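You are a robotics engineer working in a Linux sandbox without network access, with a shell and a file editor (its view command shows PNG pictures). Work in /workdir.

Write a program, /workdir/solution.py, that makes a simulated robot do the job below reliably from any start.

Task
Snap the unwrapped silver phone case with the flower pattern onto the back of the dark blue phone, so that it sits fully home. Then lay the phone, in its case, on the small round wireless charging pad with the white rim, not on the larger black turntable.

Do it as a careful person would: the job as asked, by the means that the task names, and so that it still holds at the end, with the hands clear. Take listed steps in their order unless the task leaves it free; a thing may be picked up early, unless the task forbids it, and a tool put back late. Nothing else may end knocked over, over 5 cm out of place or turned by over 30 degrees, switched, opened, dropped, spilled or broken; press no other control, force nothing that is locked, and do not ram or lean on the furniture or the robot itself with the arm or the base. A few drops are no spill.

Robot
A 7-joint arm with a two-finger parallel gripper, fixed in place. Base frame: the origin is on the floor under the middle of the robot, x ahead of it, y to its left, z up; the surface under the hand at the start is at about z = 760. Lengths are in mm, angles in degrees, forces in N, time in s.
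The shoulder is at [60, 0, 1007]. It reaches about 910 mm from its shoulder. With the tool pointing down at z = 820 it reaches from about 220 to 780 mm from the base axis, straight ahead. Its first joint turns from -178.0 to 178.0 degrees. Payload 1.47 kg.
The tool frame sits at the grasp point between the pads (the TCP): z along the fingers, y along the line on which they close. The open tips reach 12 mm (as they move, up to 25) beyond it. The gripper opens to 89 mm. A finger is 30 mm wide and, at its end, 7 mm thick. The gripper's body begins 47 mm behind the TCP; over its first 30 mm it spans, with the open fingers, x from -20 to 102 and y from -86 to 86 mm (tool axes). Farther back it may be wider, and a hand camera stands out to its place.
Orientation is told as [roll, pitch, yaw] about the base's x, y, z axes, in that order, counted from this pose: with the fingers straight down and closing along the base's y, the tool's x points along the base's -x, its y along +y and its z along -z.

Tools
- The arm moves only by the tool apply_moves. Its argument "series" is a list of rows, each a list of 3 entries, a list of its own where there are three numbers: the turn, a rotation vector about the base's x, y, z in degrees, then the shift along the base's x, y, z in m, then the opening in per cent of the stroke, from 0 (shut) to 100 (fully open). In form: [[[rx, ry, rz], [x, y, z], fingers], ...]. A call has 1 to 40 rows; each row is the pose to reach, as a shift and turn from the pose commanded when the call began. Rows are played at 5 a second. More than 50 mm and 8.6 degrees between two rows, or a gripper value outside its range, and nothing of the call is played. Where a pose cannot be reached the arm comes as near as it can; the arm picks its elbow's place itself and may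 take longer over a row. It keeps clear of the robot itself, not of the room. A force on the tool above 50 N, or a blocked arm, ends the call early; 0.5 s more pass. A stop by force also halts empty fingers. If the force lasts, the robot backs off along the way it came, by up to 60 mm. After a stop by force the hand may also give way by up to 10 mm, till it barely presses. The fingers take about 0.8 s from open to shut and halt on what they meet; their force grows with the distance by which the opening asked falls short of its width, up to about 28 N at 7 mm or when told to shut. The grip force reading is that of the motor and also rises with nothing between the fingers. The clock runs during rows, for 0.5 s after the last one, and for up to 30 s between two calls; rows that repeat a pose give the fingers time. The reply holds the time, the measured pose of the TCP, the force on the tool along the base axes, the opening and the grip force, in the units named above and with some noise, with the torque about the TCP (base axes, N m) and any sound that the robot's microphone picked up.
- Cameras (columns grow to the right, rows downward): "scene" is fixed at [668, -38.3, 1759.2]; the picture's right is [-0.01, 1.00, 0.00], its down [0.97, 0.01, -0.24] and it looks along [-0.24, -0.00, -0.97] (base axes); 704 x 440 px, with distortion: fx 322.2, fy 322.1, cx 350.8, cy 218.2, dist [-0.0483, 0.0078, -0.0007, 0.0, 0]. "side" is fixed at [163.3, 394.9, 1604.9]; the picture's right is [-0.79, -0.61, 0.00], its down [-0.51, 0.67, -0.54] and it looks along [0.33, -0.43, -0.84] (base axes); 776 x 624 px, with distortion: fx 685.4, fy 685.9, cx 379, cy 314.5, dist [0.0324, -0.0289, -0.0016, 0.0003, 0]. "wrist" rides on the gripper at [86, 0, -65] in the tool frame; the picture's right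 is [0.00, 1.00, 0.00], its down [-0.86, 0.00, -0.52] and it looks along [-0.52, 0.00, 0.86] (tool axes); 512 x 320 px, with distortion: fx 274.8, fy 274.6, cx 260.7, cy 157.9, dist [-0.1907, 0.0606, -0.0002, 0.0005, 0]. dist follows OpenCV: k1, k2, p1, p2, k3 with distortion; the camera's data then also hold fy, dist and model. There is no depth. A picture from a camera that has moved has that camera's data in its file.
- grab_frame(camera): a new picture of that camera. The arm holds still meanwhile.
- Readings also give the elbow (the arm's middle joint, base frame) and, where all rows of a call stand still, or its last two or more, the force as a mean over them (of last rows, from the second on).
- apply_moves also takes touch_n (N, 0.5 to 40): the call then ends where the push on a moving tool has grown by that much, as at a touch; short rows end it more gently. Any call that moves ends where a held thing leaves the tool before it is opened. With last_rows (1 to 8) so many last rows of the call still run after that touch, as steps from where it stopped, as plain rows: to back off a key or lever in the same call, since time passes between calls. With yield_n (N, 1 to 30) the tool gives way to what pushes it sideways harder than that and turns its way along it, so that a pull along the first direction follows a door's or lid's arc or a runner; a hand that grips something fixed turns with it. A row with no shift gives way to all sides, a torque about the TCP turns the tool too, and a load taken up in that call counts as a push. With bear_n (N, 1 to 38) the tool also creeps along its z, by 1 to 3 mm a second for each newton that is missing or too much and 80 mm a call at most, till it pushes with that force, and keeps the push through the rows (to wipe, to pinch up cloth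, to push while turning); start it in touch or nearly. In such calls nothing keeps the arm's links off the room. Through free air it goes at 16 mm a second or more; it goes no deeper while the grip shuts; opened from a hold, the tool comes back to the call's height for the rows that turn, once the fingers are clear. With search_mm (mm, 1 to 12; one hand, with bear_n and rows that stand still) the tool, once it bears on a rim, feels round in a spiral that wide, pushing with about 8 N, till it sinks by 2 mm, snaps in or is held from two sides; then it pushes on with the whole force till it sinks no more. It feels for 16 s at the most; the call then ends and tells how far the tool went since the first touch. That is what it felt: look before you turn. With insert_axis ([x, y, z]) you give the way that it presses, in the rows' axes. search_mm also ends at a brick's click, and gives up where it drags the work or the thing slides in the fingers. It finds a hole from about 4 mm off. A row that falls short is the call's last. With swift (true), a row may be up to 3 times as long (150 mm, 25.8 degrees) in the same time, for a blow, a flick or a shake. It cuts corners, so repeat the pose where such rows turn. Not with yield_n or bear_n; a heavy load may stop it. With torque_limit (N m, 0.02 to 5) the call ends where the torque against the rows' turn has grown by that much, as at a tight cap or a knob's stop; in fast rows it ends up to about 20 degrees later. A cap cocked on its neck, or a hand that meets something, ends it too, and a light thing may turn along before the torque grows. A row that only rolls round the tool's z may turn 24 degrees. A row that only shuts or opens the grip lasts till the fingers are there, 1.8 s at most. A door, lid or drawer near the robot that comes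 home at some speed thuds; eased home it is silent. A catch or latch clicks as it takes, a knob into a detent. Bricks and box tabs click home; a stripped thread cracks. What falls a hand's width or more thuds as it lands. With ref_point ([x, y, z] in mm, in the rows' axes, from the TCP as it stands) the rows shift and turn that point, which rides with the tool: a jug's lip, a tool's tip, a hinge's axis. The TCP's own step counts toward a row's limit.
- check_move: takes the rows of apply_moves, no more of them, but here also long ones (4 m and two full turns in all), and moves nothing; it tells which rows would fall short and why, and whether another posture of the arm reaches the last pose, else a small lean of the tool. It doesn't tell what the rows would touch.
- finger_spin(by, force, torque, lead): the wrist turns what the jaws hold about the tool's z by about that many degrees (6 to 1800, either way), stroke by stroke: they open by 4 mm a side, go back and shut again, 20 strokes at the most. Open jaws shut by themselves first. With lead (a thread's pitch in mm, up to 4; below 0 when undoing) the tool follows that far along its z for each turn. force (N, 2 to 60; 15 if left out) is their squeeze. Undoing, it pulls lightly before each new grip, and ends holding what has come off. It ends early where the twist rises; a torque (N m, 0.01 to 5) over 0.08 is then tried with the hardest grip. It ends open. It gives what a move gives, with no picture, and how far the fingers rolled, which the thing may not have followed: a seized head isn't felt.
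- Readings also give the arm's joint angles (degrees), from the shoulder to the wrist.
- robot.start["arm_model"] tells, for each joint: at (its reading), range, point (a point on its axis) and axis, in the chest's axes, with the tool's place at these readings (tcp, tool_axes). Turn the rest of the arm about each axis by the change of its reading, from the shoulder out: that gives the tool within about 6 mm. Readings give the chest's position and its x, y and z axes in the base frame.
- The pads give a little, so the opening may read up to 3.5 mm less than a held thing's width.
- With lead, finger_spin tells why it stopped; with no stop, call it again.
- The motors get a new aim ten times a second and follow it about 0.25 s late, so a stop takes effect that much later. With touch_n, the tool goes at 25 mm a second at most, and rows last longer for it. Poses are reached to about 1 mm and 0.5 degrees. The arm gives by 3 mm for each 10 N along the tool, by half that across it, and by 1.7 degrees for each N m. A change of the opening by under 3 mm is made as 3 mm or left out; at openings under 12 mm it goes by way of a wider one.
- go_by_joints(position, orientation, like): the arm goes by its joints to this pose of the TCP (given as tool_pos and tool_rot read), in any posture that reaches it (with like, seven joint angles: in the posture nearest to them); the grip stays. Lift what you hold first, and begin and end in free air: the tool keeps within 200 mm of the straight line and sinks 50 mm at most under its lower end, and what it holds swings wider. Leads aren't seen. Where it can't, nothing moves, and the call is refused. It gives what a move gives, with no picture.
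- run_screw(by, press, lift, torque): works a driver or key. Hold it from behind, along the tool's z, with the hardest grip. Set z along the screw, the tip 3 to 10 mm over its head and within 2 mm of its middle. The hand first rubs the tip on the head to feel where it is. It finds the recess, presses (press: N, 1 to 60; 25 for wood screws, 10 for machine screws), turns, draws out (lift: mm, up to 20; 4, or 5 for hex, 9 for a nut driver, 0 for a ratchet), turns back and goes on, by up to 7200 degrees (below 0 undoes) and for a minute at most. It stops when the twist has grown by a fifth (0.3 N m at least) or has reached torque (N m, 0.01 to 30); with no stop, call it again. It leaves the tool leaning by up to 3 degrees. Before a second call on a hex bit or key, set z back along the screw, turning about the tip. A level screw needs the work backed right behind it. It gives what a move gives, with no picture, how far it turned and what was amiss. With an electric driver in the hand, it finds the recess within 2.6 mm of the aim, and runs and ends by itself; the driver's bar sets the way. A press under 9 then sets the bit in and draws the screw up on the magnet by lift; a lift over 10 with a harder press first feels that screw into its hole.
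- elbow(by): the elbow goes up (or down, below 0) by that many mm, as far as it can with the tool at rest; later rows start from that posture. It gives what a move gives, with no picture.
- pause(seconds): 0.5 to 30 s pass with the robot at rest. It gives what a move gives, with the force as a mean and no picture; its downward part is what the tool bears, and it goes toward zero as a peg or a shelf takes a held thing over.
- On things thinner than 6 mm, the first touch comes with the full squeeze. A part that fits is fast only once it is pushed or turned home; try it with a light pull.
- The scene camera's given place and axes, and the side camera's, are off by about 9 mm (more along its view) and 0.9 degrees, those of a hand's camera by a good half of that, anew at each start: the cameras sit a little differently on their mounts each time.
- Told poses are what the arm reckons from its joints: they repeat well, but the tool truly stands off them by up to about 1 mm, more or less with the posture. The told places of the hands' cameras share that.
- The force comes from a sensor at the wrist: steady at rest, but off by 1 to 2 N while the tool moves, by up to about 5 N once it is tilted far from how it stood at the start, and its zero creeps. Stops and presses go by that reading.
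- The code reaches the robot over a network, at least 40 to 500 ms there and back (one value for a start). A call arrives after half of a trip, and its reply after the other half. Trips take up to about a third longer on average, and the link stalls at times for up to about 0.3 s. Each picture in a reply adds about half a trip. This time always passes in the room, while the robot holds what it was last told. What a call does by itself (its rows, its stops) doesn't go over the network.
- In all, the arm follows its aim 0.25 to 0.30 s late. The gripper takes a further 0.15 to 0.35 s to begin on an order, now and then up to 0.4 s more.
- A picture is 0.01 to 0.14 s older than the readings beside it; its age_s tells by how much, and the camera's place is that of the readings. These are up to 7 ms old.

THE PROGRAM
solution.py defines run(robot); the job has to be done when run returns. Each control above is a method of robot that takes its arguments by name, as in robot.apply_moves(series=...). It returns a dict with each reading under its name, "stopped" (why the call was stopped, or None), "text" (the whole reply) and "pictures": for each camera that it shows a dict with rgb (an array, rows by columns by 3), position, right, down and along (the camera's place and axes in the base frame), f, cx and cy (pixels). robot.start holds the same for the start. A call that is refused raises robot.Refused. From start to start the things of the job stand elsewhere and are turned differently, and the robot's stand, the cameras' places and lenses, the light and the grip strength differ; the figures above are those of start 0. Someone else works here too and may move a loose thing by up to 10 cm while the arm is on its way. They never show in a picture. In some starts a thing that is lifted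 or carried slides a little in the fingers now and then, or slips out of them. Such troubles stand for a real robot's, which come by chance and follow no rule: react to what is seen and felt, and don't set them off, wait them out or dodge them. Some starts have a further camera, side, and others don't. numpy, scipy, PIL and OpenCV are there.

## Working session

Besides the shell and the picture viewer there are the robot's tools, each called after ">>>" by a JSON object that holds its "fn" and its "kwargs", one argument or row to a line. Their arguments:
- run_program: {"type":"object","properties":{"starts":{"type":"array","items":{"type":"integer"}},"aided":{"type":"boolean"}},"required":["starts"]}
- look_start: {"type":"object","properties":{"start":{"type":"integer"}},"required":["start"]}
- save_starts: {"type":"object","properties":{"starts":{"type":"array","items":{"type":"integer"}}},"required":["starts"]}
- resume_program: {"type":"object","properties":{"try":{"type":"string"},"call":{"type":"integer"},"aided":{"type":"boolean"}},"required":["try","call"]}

Start 0 reads:
clock: 0.0
tool_pos: [340.4, -229.0, 968.7]
tool_rot: [0.0, 0.0, 0.0]
ft_force: [0.0, 0.0, 0.0]
ft_torque: [0.0, 0.0, 0.0]
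grip_width: 88.7
grip_force: 0.0
joint angles: [-44.4, -20.9, 4.7, 137.4, 1.9, 63.4, 139.2]
elbow: [23.1, 42.1, 1298.9]
chest position: [0.1, 0.0, 1007.0]
chest axes: [[1.0, -0.0002, 0.0], [0.0002, 1.0, 0.0], [0.0, 0.0, 1.0]]
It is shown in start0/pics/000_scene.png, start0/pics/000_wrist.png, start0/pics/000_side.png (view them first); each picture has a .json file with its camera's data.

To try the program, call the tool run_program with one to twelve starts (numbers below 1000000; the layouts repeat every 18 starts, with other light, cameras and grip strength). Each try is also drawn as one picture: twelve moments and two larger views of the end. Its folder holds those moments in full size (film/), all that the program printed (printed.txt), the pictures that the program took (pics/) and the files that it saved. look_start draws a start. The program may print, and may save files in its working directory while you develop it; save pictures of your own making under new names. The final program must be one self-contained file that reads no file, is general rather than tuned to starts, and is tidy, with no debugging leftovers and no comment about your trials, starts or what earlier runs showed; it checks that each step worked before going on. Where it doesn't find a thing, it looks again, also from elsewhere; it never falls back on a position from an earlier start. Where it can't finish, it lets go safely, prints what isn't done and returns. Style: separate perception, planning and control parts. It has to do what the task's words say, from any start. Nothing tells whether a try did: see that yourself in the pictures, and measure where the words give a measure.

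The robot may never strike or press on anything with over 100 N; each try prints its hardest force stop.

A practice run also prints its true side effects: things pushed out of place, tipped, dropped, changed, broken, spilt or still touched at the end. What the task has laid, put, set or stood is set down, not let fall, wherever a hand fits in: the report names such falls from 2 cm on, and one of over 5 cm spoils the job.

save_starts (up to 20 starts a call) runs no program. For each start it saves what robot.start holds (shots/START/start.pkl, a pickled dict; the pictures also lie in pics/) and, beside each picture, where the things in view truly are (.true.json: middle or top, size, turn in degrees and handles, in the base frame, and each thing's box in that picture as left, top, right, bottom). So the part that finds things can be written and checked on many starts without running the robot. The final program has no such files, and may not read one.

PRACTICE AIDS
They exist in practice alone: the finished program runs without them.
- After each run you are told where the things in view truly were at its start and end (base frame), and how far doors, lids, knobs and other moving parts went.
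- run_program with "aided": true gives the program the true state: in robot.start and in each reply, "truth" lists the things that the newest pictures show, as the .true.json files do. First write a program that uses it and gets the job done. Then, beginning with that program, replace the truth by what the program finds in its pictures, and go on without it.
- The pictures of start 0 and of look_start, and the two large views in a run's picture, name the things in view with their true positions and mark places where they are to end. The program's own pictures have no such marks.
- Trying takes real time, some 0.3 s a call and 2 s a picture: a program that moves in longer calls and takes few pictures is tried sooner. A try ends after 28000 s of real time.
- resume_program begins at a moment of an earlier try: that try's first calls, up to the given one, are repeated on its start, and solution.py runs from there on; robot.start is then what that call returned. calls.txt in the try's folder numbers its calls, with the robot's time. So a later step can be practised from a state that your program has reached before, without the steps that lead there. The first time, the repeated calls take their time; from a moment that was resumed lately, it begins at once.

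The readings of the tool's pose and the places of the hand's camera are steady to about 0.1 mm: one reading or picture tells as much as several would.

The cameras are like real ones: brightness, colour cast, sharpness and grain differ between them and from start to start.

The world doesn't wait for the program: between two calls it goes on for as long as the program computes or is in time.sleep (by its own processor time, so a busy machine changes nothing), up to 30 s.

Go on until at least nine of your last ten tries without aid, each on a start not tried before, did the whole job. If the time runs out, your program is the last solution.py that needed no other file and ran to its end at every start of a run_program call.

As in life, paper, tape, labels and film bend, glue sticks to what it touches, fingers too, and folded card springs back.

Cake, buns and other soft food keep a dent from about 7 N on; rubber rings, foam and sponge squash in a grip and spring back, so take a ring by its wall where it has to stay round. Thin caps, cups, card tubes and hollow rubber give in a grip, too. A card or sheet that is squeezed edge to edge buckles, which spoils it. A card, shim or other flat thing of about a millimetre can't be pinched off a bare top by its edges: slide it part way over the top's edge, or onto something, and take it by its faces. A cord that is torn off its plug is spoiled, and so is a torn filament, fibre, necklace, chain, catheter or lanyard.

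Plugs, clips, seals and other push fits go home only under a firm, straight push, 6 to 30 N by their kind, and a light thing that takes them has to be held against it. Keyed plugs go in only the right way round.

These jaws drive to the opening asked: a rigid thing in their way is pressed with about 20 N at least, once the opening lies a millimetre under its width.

```bash
cd /workdir; ls -laR . | head -50; cat start0/pics/*.json; nproc; python3 -c "import cv2,scipy,numpy;print(cv2.__version__,scipy.__version__,numpy.__version__)"
```

```text
.:
total 16
drwxr-xr-x  4 agent agent 4096 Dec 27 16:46 .
drwxr-xr-x 22 root  root  4096 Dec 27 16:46 ..
drwxr-xr-x  2 agent agent 4096 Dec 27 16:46 pics
drwxr-xr-x  3 agent agent 4096 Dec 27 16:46 start0

./pics:
total 8
drwxr-xr-x 2 agent agent 4096 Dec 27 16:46 .
drwxr-xr-x 4 agent agent 4096 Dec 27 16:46 ..

./start0:
total 12
drwxr-xr-x 3 agent agent 4096 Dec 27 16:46 .
drwxr-xr-x 4 agent agent 4096 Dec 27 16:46 ..
drwxr-xr-x 2 agent agent 4096 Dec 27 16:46 pics

./start0/pics:
total 1332
drwxr-xr-x 2 agent agent   4096 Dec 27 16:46 .
drwxr-xr-x 3 agent agent   4096 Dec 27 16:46 ..
-rw-r--r-- 1 agent agent    270 Jan  1  1970 000_scene.json
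-rw-r--r-- 1 agent agent 465604 Jan  1  1970 000_scene.png
-rw-r--r-- 1 agent agent    276 Jan  1  1970 000_side.json
-rw-r--r-- 1 agent agent 630933 Jan  1  1970 000_side.png
-rw-r--r-- 1 agent agent    272 Jan  1  1970 000_wrist.json
-rw-r--r-- 1 agent agent 241349 Jan  1  1970 000_wrist.png
{"position": [668.0, -38.3, 1759.2], "right": [-0.0107, 0.9999, 0.0], "down": [0.9712, 0.0104, -0.238], "along": [-0.238, -0.0026, -0.9713], "f": 322.2, "cx": 350.8, "cy": 218.2, "fy": 322.1, "dist": [-0.0483, 0.0078, -0.0007, 0.0, 0], "model": "radial", "age_s": 0.042}{"position": [163.3, 394.9, 1604.9], "right": [-0.7929, -0.6093, 0.0], "down": [-0.5115, 0.6657, -0.5433], "along": [0.3311, -0.4308, -0.8395], "f": 685.4, "cx": 379.0, "cy": 314.5, "fy": 685.9, "dist": [0.0324, -0.0289, -0.0016, 0.0003, 0], "model": "radial", "age_s": 0.107}{"position": [254.1, -229.1, 1032.9], "right": [0.0004, 1.0, 0.0013], "down": [0.8551, -0.001, 0.5185], "along": [0.5185, 0.0008, -0.8551], "f": 274.8, "cx": 260.7, "cy": 157.9, "fy": 274.6, "dist": [-0.1907, 0.0606, -0.0002, 0.0005, 0], "model": "radial", "age_s": 0.024}2
4.12.0 1.16.1 2.3.5
```

View /workdir/start0/pics/000_scene.png

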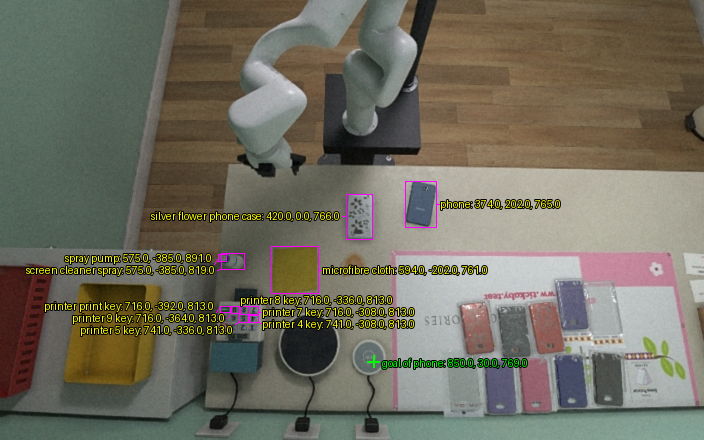

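View /workdir/start0/pics/000_wrist.png

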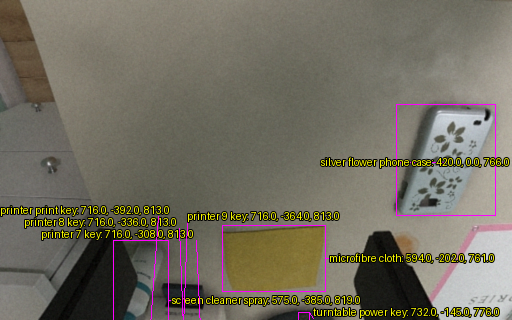

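View /workdir/start0/pics/000_side.png

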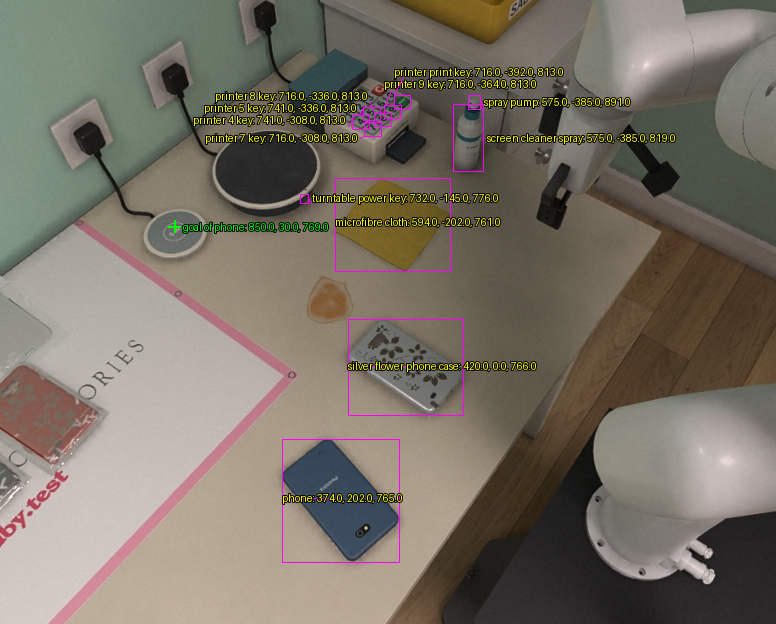

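>>> {"fn": "save_starts", "kwargs": {
  "starts": [0,1,2,3,4,5,6,7,8,9,10,11,12,13,14,15,16,17]
}}

```text
shots/0: start.pkl, pics/000_scene.true.json, pics/000_wrist.true.json, pics/000_side.true.json
shots/1: start.pkl, pics/000_scene.true.json, pics/000_wrist.true.json, pics/000_side.true.json
shots/2: start.pkl, pics/000_scene.true.json, pics/000_wrist.true.json, pics/000_side.true.json
shots/3: start.pkl, pics/000_scene.true.json, pics/000_wrist.true.json, pics/000_side.true.json
shots/4: start.pkl, pics/000_scene.true.json, pics/000_wrist.true.json, pics/000_side.true.json
shots/5: start.pkl, pics/000_scene.true.json, pics/000_wrist.true.json, pics/000_side.true.json
shots/6: start.pkl, pics/000_scene.true.json, pics/000_wrist.true.json, pics/000_side.true.json
shots/7: start.pkl, pics/000_scene.true.json, pics/000_wrist.true.json, pics/000_side.true.json
shots/8: start.pkl, pics/000_scene.true.json, pics/000_wrist.true.json, pics/000_side.true.json
shots/9: start.pkl, pics/000_scene.true.json, pics/000_wrist.true.json, pics/000_side.true.json
shots/10: start.pkl, pics/000_scene.true.json, pics/000_wrist.true.json, pics/000_side.true.json
shots/11: start.pkl, pics/000_scene.true.json, pics/000_wrist.true.json, pics/000_side.true.json
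shots/12: start.pkl, pics/000_scene.true.json, pics/000_wrist.true.json, pics/000_side.true.json
shots/13: start.pkl, pics/000_scene.true.json, pics/000_wrist.true.json, pics/000_side.true.json
shots/14: start.pkl, pics/000_scene.true.json, pics/000_wrist.true.json, pics/000_side.true.json
shots/15: start.pkl, pics/000_scene.true.json, pics/000_wrist.true.json, pics/000_side.true.json
shots/16: start.pkl, pics/000_scene.true.json, pics/000_wrist.true.json, pics/000_side.true.json
shots/17: start.pkl, pics/000_scene.true.json, pics/000_wrist.true.json, pics/000_side.true.json
```

```bash
cd /workdir; ls shots shots/0 shots/0/pics; cat shots/0/pics/*scene.true.json; python3 -c "
import pickle
s=pickle.load(open('shots/0/start.pkl','rb'))
for k,v in s.items():
    if k!='pictures': print(k,':',v)
for k,v in s['pictures'].items(): print(k,{a:b for a,b in v.items() if a!='rgb'})
"
```

```text
shots:
0
1
10
11
12
13
14
15
16
17
2
3
4
5
6
7
8
9

shots/0:
pics
start.pkl

shots/0/pics:
000_scene.json
000_scene.png
000_scene.true.json
000_side.json
000_side.png
000_side.true.json
000_wrist.json
000_wrist.png
000_wrist.true.json
{"time_s": 0.0, "things": [{"name": "phone", "centre": [374.0, 202.0, 765.0], "size": [82.0, 145.0, 9.0], "yaw": 78.0, "tilt": 0, "foot_top_z": [760.0, 769.0], "box": [405, 181, 436, 227]}, {"name": "charging pad", "top": [850.0, 30.0, 769.0], "size": [90.0, 90.0], "yaw": -90.0}, {"name": "spray pump", "centre": [575.0, -385.0, 891.0], "handles": [[575.0, -385.0, 898.0]], "moves": "slides", "axis": [0.0, 0.0, -1.0], "now": -0.0, "shut_open": [0.0, 6.0], "box": [218, 254, 226, 261]}, {"name": "silver flower phone case", "centre": [420.0, 0.0, 766.0], "size": [86.0, 149.0, 12.0], "yaw": -90.0, "tilt": 0, "foot_top_z": [760.0, 772.0], "box": [346, 194, 372,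 239]}, {"name": "screen cleaner spray", "centre": [575.0, -385.0, 819.0], "size": [40.0, 40.0, 118.0], "yaw": -90.0, "tilt": 0, "foot_top_z": [760.0, 878.0], "box": [221, 253, 244, 269]}, {"name": "microfibre cloth", "centre": [594.0, -202.0, 761.0], "corners": [[666.0, -267.0, 761.0], [655.0, -130.0, 761.0], [518.0, -136.0, 761.0], [529.0, -274.0, 761.0]], "top_z": 763.0, "own_corners": [[518.0, -136.0, 761.0], [529.0, -274.0, 761.0], [666.0, -267.0, 761.0], [655.0, -130.0, 761.0]], "lies_open": 1.0, "box": [271, 246, 318, 293]}, {"name": "printer 7 key", "centre": [716.0, -308.0, 813.0], "handles": [[716.0, -308.0, 816.0]], "moves": "slides", "axis": [0.0, 0.0, -1.0], "now": -0.0, "shut_open": [0.0, 2.0], "box": [249, 306, 258, 314]}, {"name": "printer 8 key", "centre": [716.0, -336.0, 813.0], "handles": [[716.0, -336.0, 816.0]], "moves": "slides", "axis": [0.0, 0.0, -1.0], "now": -0.0, "shut_open": [0.0, 2.0], "box": [240, 306, 249, 314]}, {"name": "printer 9 key", "centre": [716.0, -364.0, 813.0], "handles": [[716.0, -364.0, 816.0]], "moves": "slides", "axis": [0.0, 0.0, -1.0], "now": -0.0, "shut_open": [0.0, 2.0], "box": [231, 306, 239, 313]}, {"name": "printer 4 key", "centre": [741.0, -308.0, 813.0], "handles": [[741.0, -308.0, 816.0]], "moves": "slides", "axis": [0.0, 0.0, -1.0], "now": -0.0, "shut_open": [0.0, 2.0], "box": [249, 315, 258, 322]}, {"name": "printer print key", "centre": [716.0, -392.0, 813.0], "handles": [[716.0, -392.0, 816.0]], "moves": "slides", "axis": [0.0, 0.0, -1.0], "now": -0.0, "shut_open": [0.0, 2.0], "box": [220, 306, 230, 312]}, {"name": "printer 5 key", "centre": [741.0, -336.0, 813.0], "handles": [[741.0, -336.0, 816.0]], "moves": "slides", "axis": [0.0, 0.0, -1.0], "now": -0.0, "shut_open": [0.0, 2.0], "box": [239, 314, 248, 322]},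 {"name": "turntable power key", "centre": [732.0, -145.0, 776.0], "handles": [[730.0, -145.0, 776.0]], "moves": "slides", "axis": [1.0, 0.0, 0.0], "now": -0.0, "shut_open": [0.0, 2.0]}]}stopped : None
text : clock: 0.0
tool_pos: [340.4, -229.0, 968.7]
tool_rot: [0.0, 0.0, 0.0]
ft_force: [0.0, 0.0, 0.0]
ft_torque: [0.0, 0.0, 0.0]
grip_width: 88.7
grip_force: 0.0
joint angles: [-44.4, -20.9, 4.7, 137.4, 1.9, 63.4, 139.2]
elbow: [23.1, 42.1, 1298.9]
chest position: [0.1, 0.0, 1007.0]
chest axes: [[1.0, -0.0002, 0.0], [0.0002, 1.0, 0.0], [0.0, 0.0, 1.0]]
clock : 0.0
tool_pos : [340.4, -229.0, 968.7]
tool_rot : [0.0, 0.0, 0.0]
ft_force : [0.0, 0.0, 0.0]
ft_torque : [0.0, 0.0, 0.0]
grip_width : 88.7
grip_force : 0.0
joint angles : [-44.4, -20.9, 4.7, 137.4, 1.9, 63.4, 139.2]
elbow : [23.1, 42.1, 1298.9]
chest position : [0.1, 0.0, 1007.0]
chest axes : [[1.0, -0.0002, 0.0], [0.0002, 1.0, 0.0], [0.0, 0.0, 1.0]]
arm_model : {'at': [-44.42, -20.88, 4.69, 137.41, 1.87, 63.39, 139.16], 'range': [[-175.0, 175.0], [-116.0, 118.0], [-175.0, 175.0], [-3.0, 181.0], [-175.0, 175.0], [-95.0, 178.0], [-175.0, 175.0]], 'point': [[60.0, 0.0, 0.0], [60.0, 0.0, 0.0], [-14.6, 73.1, 273.8], [23.3, 41.9, 292.4], [282.8, -179.3, 208.4], [282.8, -179.3, 208.4], [340.3, -229.0, 111.5]], 'axis': [[0.0, 0.0, 1.0], [0.6999, 0.7143, 0.0], [-0.2546, 0.2495, 0.9343], [0.643, 0.7653, -0.0291], [0.6763, -0.5852, -0.4474], [0.6544, 0.7562, 0.0001], [0.0004, -0.0003, -1.0]], 'slides': [False, False, False, False, False, False, False], 'tcp': [340.4, -229.0, -38.3], 'tool_axes': [[-1.0, 0.0005, -0.0004], [0.0005, 1.0, -0.0003], [0.0004, -0.0003, -1.0]]}
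scene {'position': array([ 668. ,  -38.3, 1759.2]), 'right': array([-0.0107,  0.9999,  0.    ]), 'down': array([ 0.9712,  0.0104, -0.238 ]), 'along': array([-0.238 , -0.0026, -0.9713]), 'f': 322.2, 'cx': 350.8, 'cy': 218.2, 'fy': 322.1, 'dist': array([-0.0483,  0.0078, -0.0007,  0.    ,  0.    ]), 'model': 'radial', 'age_s': 0.042}
wrist {'position': array([ 254.1, -229.1, 1032.9]), 'right': array([4.0e-04, 1.0e+00, 1.3e-03]), 'down': array([ 0.8551, -0.001 ,  0.5185]), 'along': array([ 5.185e-01,  8.000e-04, -8.551e-01]), 'f': 274.8, 'cx': 260.7, 'cy': 157.9, 'fy': 274.6, 'dist': array([-0.1907,  0.0606, -0.0002,  0.0005,  0.    ]), 'model': 'radial', 'age_s': 0.024}
side {'position': array([ 163.3,  394.9, 1604.9]), 'right': array([-0.7929, -0.6093,  0.    ]), 'down': array([-0.5115,  0.6657, -0.5433]), 'along': array([ 0.3311, -0.4308, -0.8395]), 'f': 685.4, 'cx': 379.0, 'cy': 314.5, 'fy': 685.9, 'dist': array([ 0.0324, -0.0289, -0.0016,  0.0003,  0.    ]), 'model': 'radial', 'age_s': 0.107}
```

```bash
cd /workdir; cat > /tmp/a.py <<'E'
import pickle,json,cv2,numpy as np
ims=[]
for i in range(18):
    s=pickle.load(open(f'shots/{i}/start.pkl','rb'))
    T={}
    for c in s['pictures']:
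        for t in json.load(open(f'shots/{i}/pics/000_{c}.true.json'))['things']: T[t['name']]=t
    print(i,s['tool_pos'],s['tool_rot'],s['chest position'],list(s['pictures']),s['pictures']['scene']['position'],s['pictures']['scene']['rgb'].shape,s['pictures']['wrist']['f'])
    for n in ['phone','silver flower phone case','charging pad']:
        t=T.get(n,{}); print('    ',n,t.get('centre',t.get('top')),t.get('size'),t.get('yaw'),t.get('tilt'))
    print('    ',[n for n in T if 'key' not in n][0:])
    im=s['pictures']['scene']['rgb'][...,::-1].copy(); cv2.putText(im,str(i),(10,30),0,1,(0,0,255),2)
    ims.append(cv2.resize(im,(704,440)))
for k in range(3):
    cv2.imwrite(f'/tmp/m{k}.png',np.vstack([np.hstack(ims[6*k+2*r:6*k+2*r+2]) for r in range(3)]))
E
python3 /tmp/a.py
```

```text
0 [340.4, -229.0, 968.7] [0.0, 0.0, 0.0] [0.1, 0.0, 1007.0] ['scene', 'wrist', 'side'] [ 668.   -38.3 1759.2] (440, 704, 3) 274.8
     phone [374.0, 202.0, 765.0] [82.0, 145.0, 9.0] 78.0 0
     silver flower phone case [420.0, 0.0, 766.0] [86.0, 149.0, 12.0] -90.0 0
     charging pad [850.0, 30.0, 769.0] [90.0, 90.0] -90.0 None
     ['phone', 'charging pad', 'spray pump', 'silver flower phone case', 'screen cleaner spray', 'microfibre cloth']
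1 [311.8, 327.6, 1018.1] [0.0, 0.0, -0.1] [-0.0, -0.0, 1007.0] ['scene', 'wrist', 'side'] [ 504.2  239.6 1792.7] (440, 704, 3) 274.8
     phone [414.0, 344.0, 765.0] [82.0, 145.0, 9.0] -124.0 0
     silver flower phone case [420.0, 0.0, 766.0] [86.0, 149.0, 12.0] -90.0 0
     charging pad [850.0, 30.0, 769.0] [90.0, 90.0] -90.0 None
     ['phone', 'charging pad', 'silver flower phone case']
2 [369.4, -231.4, 951.8] [0.0, -0.1, 0.0] [0.0, 0.2, 1007.1] ['scene', 'wrist', 'side'] [ 715.2  -21.  1731.7] (440, 704, 3) 274.8
     phone [620.0, 64.0, 765.0] [82.0, 145.0, 9.0] 29.0 0
     silver flower phone case [420.0, 50.0, 766.0] [86.0, 149.0, 12.0] -90.0 0
     charging pad [850.0, 80.0, 769.0] [90.0, 90.0] -90.0 None
     ['phone', 'charging pad', 'spray pump', 'screen cleaner spray', 'microfibre cloth', 'silver flower phone case']
3 [494.2, -202.2, 971.9] [0.0, 0.0, 0.0] [-0.2, -0.0, 1007.1] ['scene', 'wrist', 'side'] [ 732.2  179.3 1745.1] (440, 704, 3) 274.8
     phone [266.0, 351.0, 765.0] [82.0, 145.0, 9.0] 152.0 0
     silver flower phone case None None None None
     charging pad [800.0, 80.0, 769.0] [90.0, 90.0] -90.0 None
     ['phone', 'charging pad', 'spray pump', 'screen cleaner spray', 'microfibre cloth']
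4 [476.5, 241.1, 989.2] [0.0, 0.0, 0.0] [-0.1, 0.1, 1007.0] ['scene', 'wrist', 'side'] [ 518.8  -11.5 1757. ] (440, 704, 3) 274.8
     phone [617.0, 224.0, 765.0] [82.0, 145.0, 9.0] -120.0 0
     silver flower phone case [370.0, 0.0, 766.0] [86.0, 149.0, 12.0] -90.0 0
     charging pad [800.0, 30.0, 769.0] [90.0, 90.0] -90.0 None
     ['phone', 'charging pad', 'red flower phone case', 'silver flower phone case', 'red flower case bag', 'black dragon phone case', 'black dragon case bag', 'wireless charging pad']
5 [382.8, 3.5, 1057.8] [0.1, 0.1, -0.3] [-0.1, 0.0, 1006.9] ['scene', 'wrist', 'side'] [ 590.2  195.  1789.4] (440, 704, 3) 274.8
     phone [324.0, 191.0, 765.0] [82.0, 145.0, 9.0] 174.0 0
     silver flower phone case [420.0, 50.0, 766.0] [86.0, 149.0, 12.0] -90.0 0
     charging pad [850.0, 80.0, 769.0] [90.0, 90.0] -90.0 None
     ['phone', 'charging pad', 'silver flower phone case', 'microfibre cloth', 'spray pump']
6 [262.8, 394.0, 957.9] [0.1, -0.1, 0.0] [0.0, -0.1, 1006.8] ['scene', 'wrist', 'side'] [ 520.7   39.3 1788.8] (440, 704, 3) 274.8
     phone [285.0, 310.0, 765.0] [82.0, 145.0, 9.0] -120.0 0
     silver flower phone case [370.0, 50.0, 766.0] [86.0, 149.0, 12.0] -90.0 0
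     charging pad [800.0, 80.0, 769.0] [90.0, 90.0] -90.0 None
     ['phone', 'charging pad', 'silver flower phone case']
7 [444.1, 73.5, 1014.7] [0.0, -0.1, -0.1] [0.2, 0.1, 1007.2] ['scene', 'wrist', 'side'] [ 606.8  458.4 1703.9] (440, 704, 3) 274.8
     phone [347.0, 281.0, 765.0] [82.0, 145.0, 9.0] -78.0 0
     silver flower phone case [370.0, 50.0, 766.0] [86.0, 149.0, 12.0] -90.0 0
     charging pad [800.0, 80.0, 769.0] [90.0, 90.0] -90.0 None
     ['phone', 'charging pad', 'silver flower phone case', 'microfibre cloth', 'turntable platter', 'display turntable', 'spray pump', 'wireless charging pad']
8 [407.2, -273.9, 1057.2] [0.0, 0.0, 0.0] [0.1, -0.0, 1006.9] ['scene', 'wrist', 'side'] [ 757.8 -137.8 1715.7] (440, 704, 3) 274.8
     phone [536.0, 96.0, 765.0] [82.0, 145.0, 9.0] 81.0 0
     silver flower phone case None None None None
     charging pad [800.0, 130.0, 769.0] [90.0, 90.0] -90.0 None
     ['phone', 'charging pad', 'spray pump', 'screen cleaner spray', 'microfibre cloth']
9 [410.8, 341.7, 1052.9] [0.0, -0.1, 0.1] [0.1, -0.1, 1006.7] ['scene', 'wrist', 'side'] [ 748.   119.8 1728.8] (440, 704, 3) 274.8
     phone [379.0, 343.0, 765.0] [82.0, 145.0, 9.0] 63.0 0
     silver flower phone case [370.0, 100.0, 766.0] [86.0, 149.0, 12.0] -90.0 0
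     charging pad [800.0, 130.0, 769.0] [90.0, 90.0] -90.0 None
     ['phone', 'charging pad', 'silver flower phone case', 'red flower phone case', 'red flower case bag']
10 [473.3, -247.6, 1001.8] [0.0, 0.0, 0.0] [0.1, 0.1, 1007.1] ['scene', 'wrist', 'side'] [ 472.8 -107.8 1721.6] (440, 704, 3) 274.8
     phone [437.0, 328.0, 765.0] [82.0, 145.0, 9.0] -123.0 0
     silver flower phone case None None None None
     charging pad [800.0, 80.0, 769.0] [90.0, 90.0] -90.0 None
     ['phone', 'charging pad', 'spray pump', 'screen cleaner spray', 'microfibre cloth']
11 [439.3, 304.0, 1005.7] [0.0, 0.0, -0.1] [0.1, 0.1, 1007.0] ['scene', 'wrist', 'side'] [ 211.8  252.5 1789.4] (440, 704, 3) 274.8
     phone [249.0, 246.0, 765.0] [82.0, 145.0, 9.0] -172.0 0
     silver flower phone case [370.0, 0.0, 766.0] [86.0, 149.0, 12.0] -90.0 0
     charging pad [800.0, 30.0, 769.0] [90.0, 90.0] -90.0 None
     ['phone', 'charging pad', 'red flower phone case', 'red flower case bag', 'silver flower phone case', 'black dragon phone case', 'black dragon case bag']
12 [484.8, -223.0, 959.3] [0.0, 0.1, 0.1] [-0.0, 0.0, 1007.0] ['scene', 'wrist', 'side'] [ 615.2   -3.8 1730. ] (440, 704, 3) 274.8
     phone [507.0, 261.0, 765.0] [82.0, 145.0, 9.0] 49.0 0
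     silver flower phone case None None None None
     charging pad [800.0, 80.0, 769.0] [90.0, 90.0] -90.0 None
     ['phone', 'charging pad', 'spray pump', 'screen cleaner spray', 'microfibre cloth']
13 [462.5, 12.3, 975.9] [0.1, 0.1, 0.1] [-0.1, -0.1, 1007.2] ['scene', 'wrist', 'side'] [ 427.8  494.1 1759.8] (440, 704, 3) 274.8
     phone [311.0, 400.0, 765.0] [82.0, 145.0, 9.0] -164.0 0
     silver flower phone case [370.0, 50.0, 766.0] [86.0, 149.0, 12.0] -90.0 0
     charging pad [800.0, 80.0, 769.0] [90.0, 90.0] -90.0 None
     ['phone', 'charging pad', 'silver flower phone case', 'microfibre cloth', 'spray pump', 'turntable platter', 'display turntable', 'screen cleaner spray', 'wireless charging pad']
14 [454.0, -87.9, 996.3] [0.0, 0.1, 0.1] [-0.1, -0.3, 1007.2] ['scene', 'wrist', 'side'] [ 755.6  252.2 1697. ] (440, 704, 3) 274.8
     phone [331.0, 248.0, 765.0] [82.0, 145.0, 9.0] 49.0 0
     silver flower phone case [370.0, 100.0, 766.0] [86.0, 149.0, 12.0] -90.0 0
     charging pad [800.0, 130.0, 769.0] [90.0, 90.0] -90.0 None
     ['phone', 'charging pad', 'spray pump', 'microfibre cloth', 'screen cleaner spray', 'silver flower phone case']
15 [462.9, 9.1, 979.7] [0.0, 0.0, 0.0] [0.1, -0.1, 1007.2] ['scene', 'wrist', 'side'] [ 353.5  243.  1750.2] (440, 704, 3) 274.8
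     phone [553.0, 253.0, 765.0] [82.0, 145.0, 9.0] -165.0 0
     silver flower phone case [370.0, 50.0, 766.0] [86.0, 149.0, 12.0] -90.0 0
     charging pad [800.0, 80.0, 769.0] [90.0, 90.0] -90.0 None
     ['phone', 'charging pad', 'silver flower phone case', 'microfibre cloth', 'spray pump', 'turntable platter', 'display turntable', 'screen cleaner spray', 'wireless charging pad']
16 [414.4, -205.6, 1018.2] [0.0, 0.0, 0.2] [0.1, -0.0, 1006.9] ['scene', 'wrist', 'side'] [ 624.9  -76.8 1716.5] (440, 704, 3) 274.8
     phone [422.0, 315.0, 765.0] [82.0, 145.0, 9.0] -87.0 0
     silver flower phone case [370.0, 50.0, 766.0] [86.0, 149.0, 12.0] -90.0 0
     charging pad [800.0, 80.0, 769.0] [90.0, 90.0] -90.0 None
     ['phone', 'charging pad', 'spray pump', 'screen cleaner spray', 'microfibre cloth', 'silver flower phone case']
17 [454.3, -89.7, 972.2] [0.0, 0.0, 0.1] [-0.0, -0.1, 1007.1] ['scene', 'wrist', 'side'] [ 799.1  135.3 1687.5] (440, 704, 3) 274.8
     phone [578.0, 234.0, 765.0] [82.0, 145.0, 9.0] 179.0 0
     silver flower phone case [370.0, 50.0, 766.0] [86.0, 149.0, 12.0] -90.0 0
     charging pad [800.0, 80.0, 769.0] [90.0, 90.0] -90.0 None
     ['phone', 'charging pad', 'microfibre cloth', 'silver flower phone case', 'spray pump', 'screen cleaner spray', 'turntable platter']
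```

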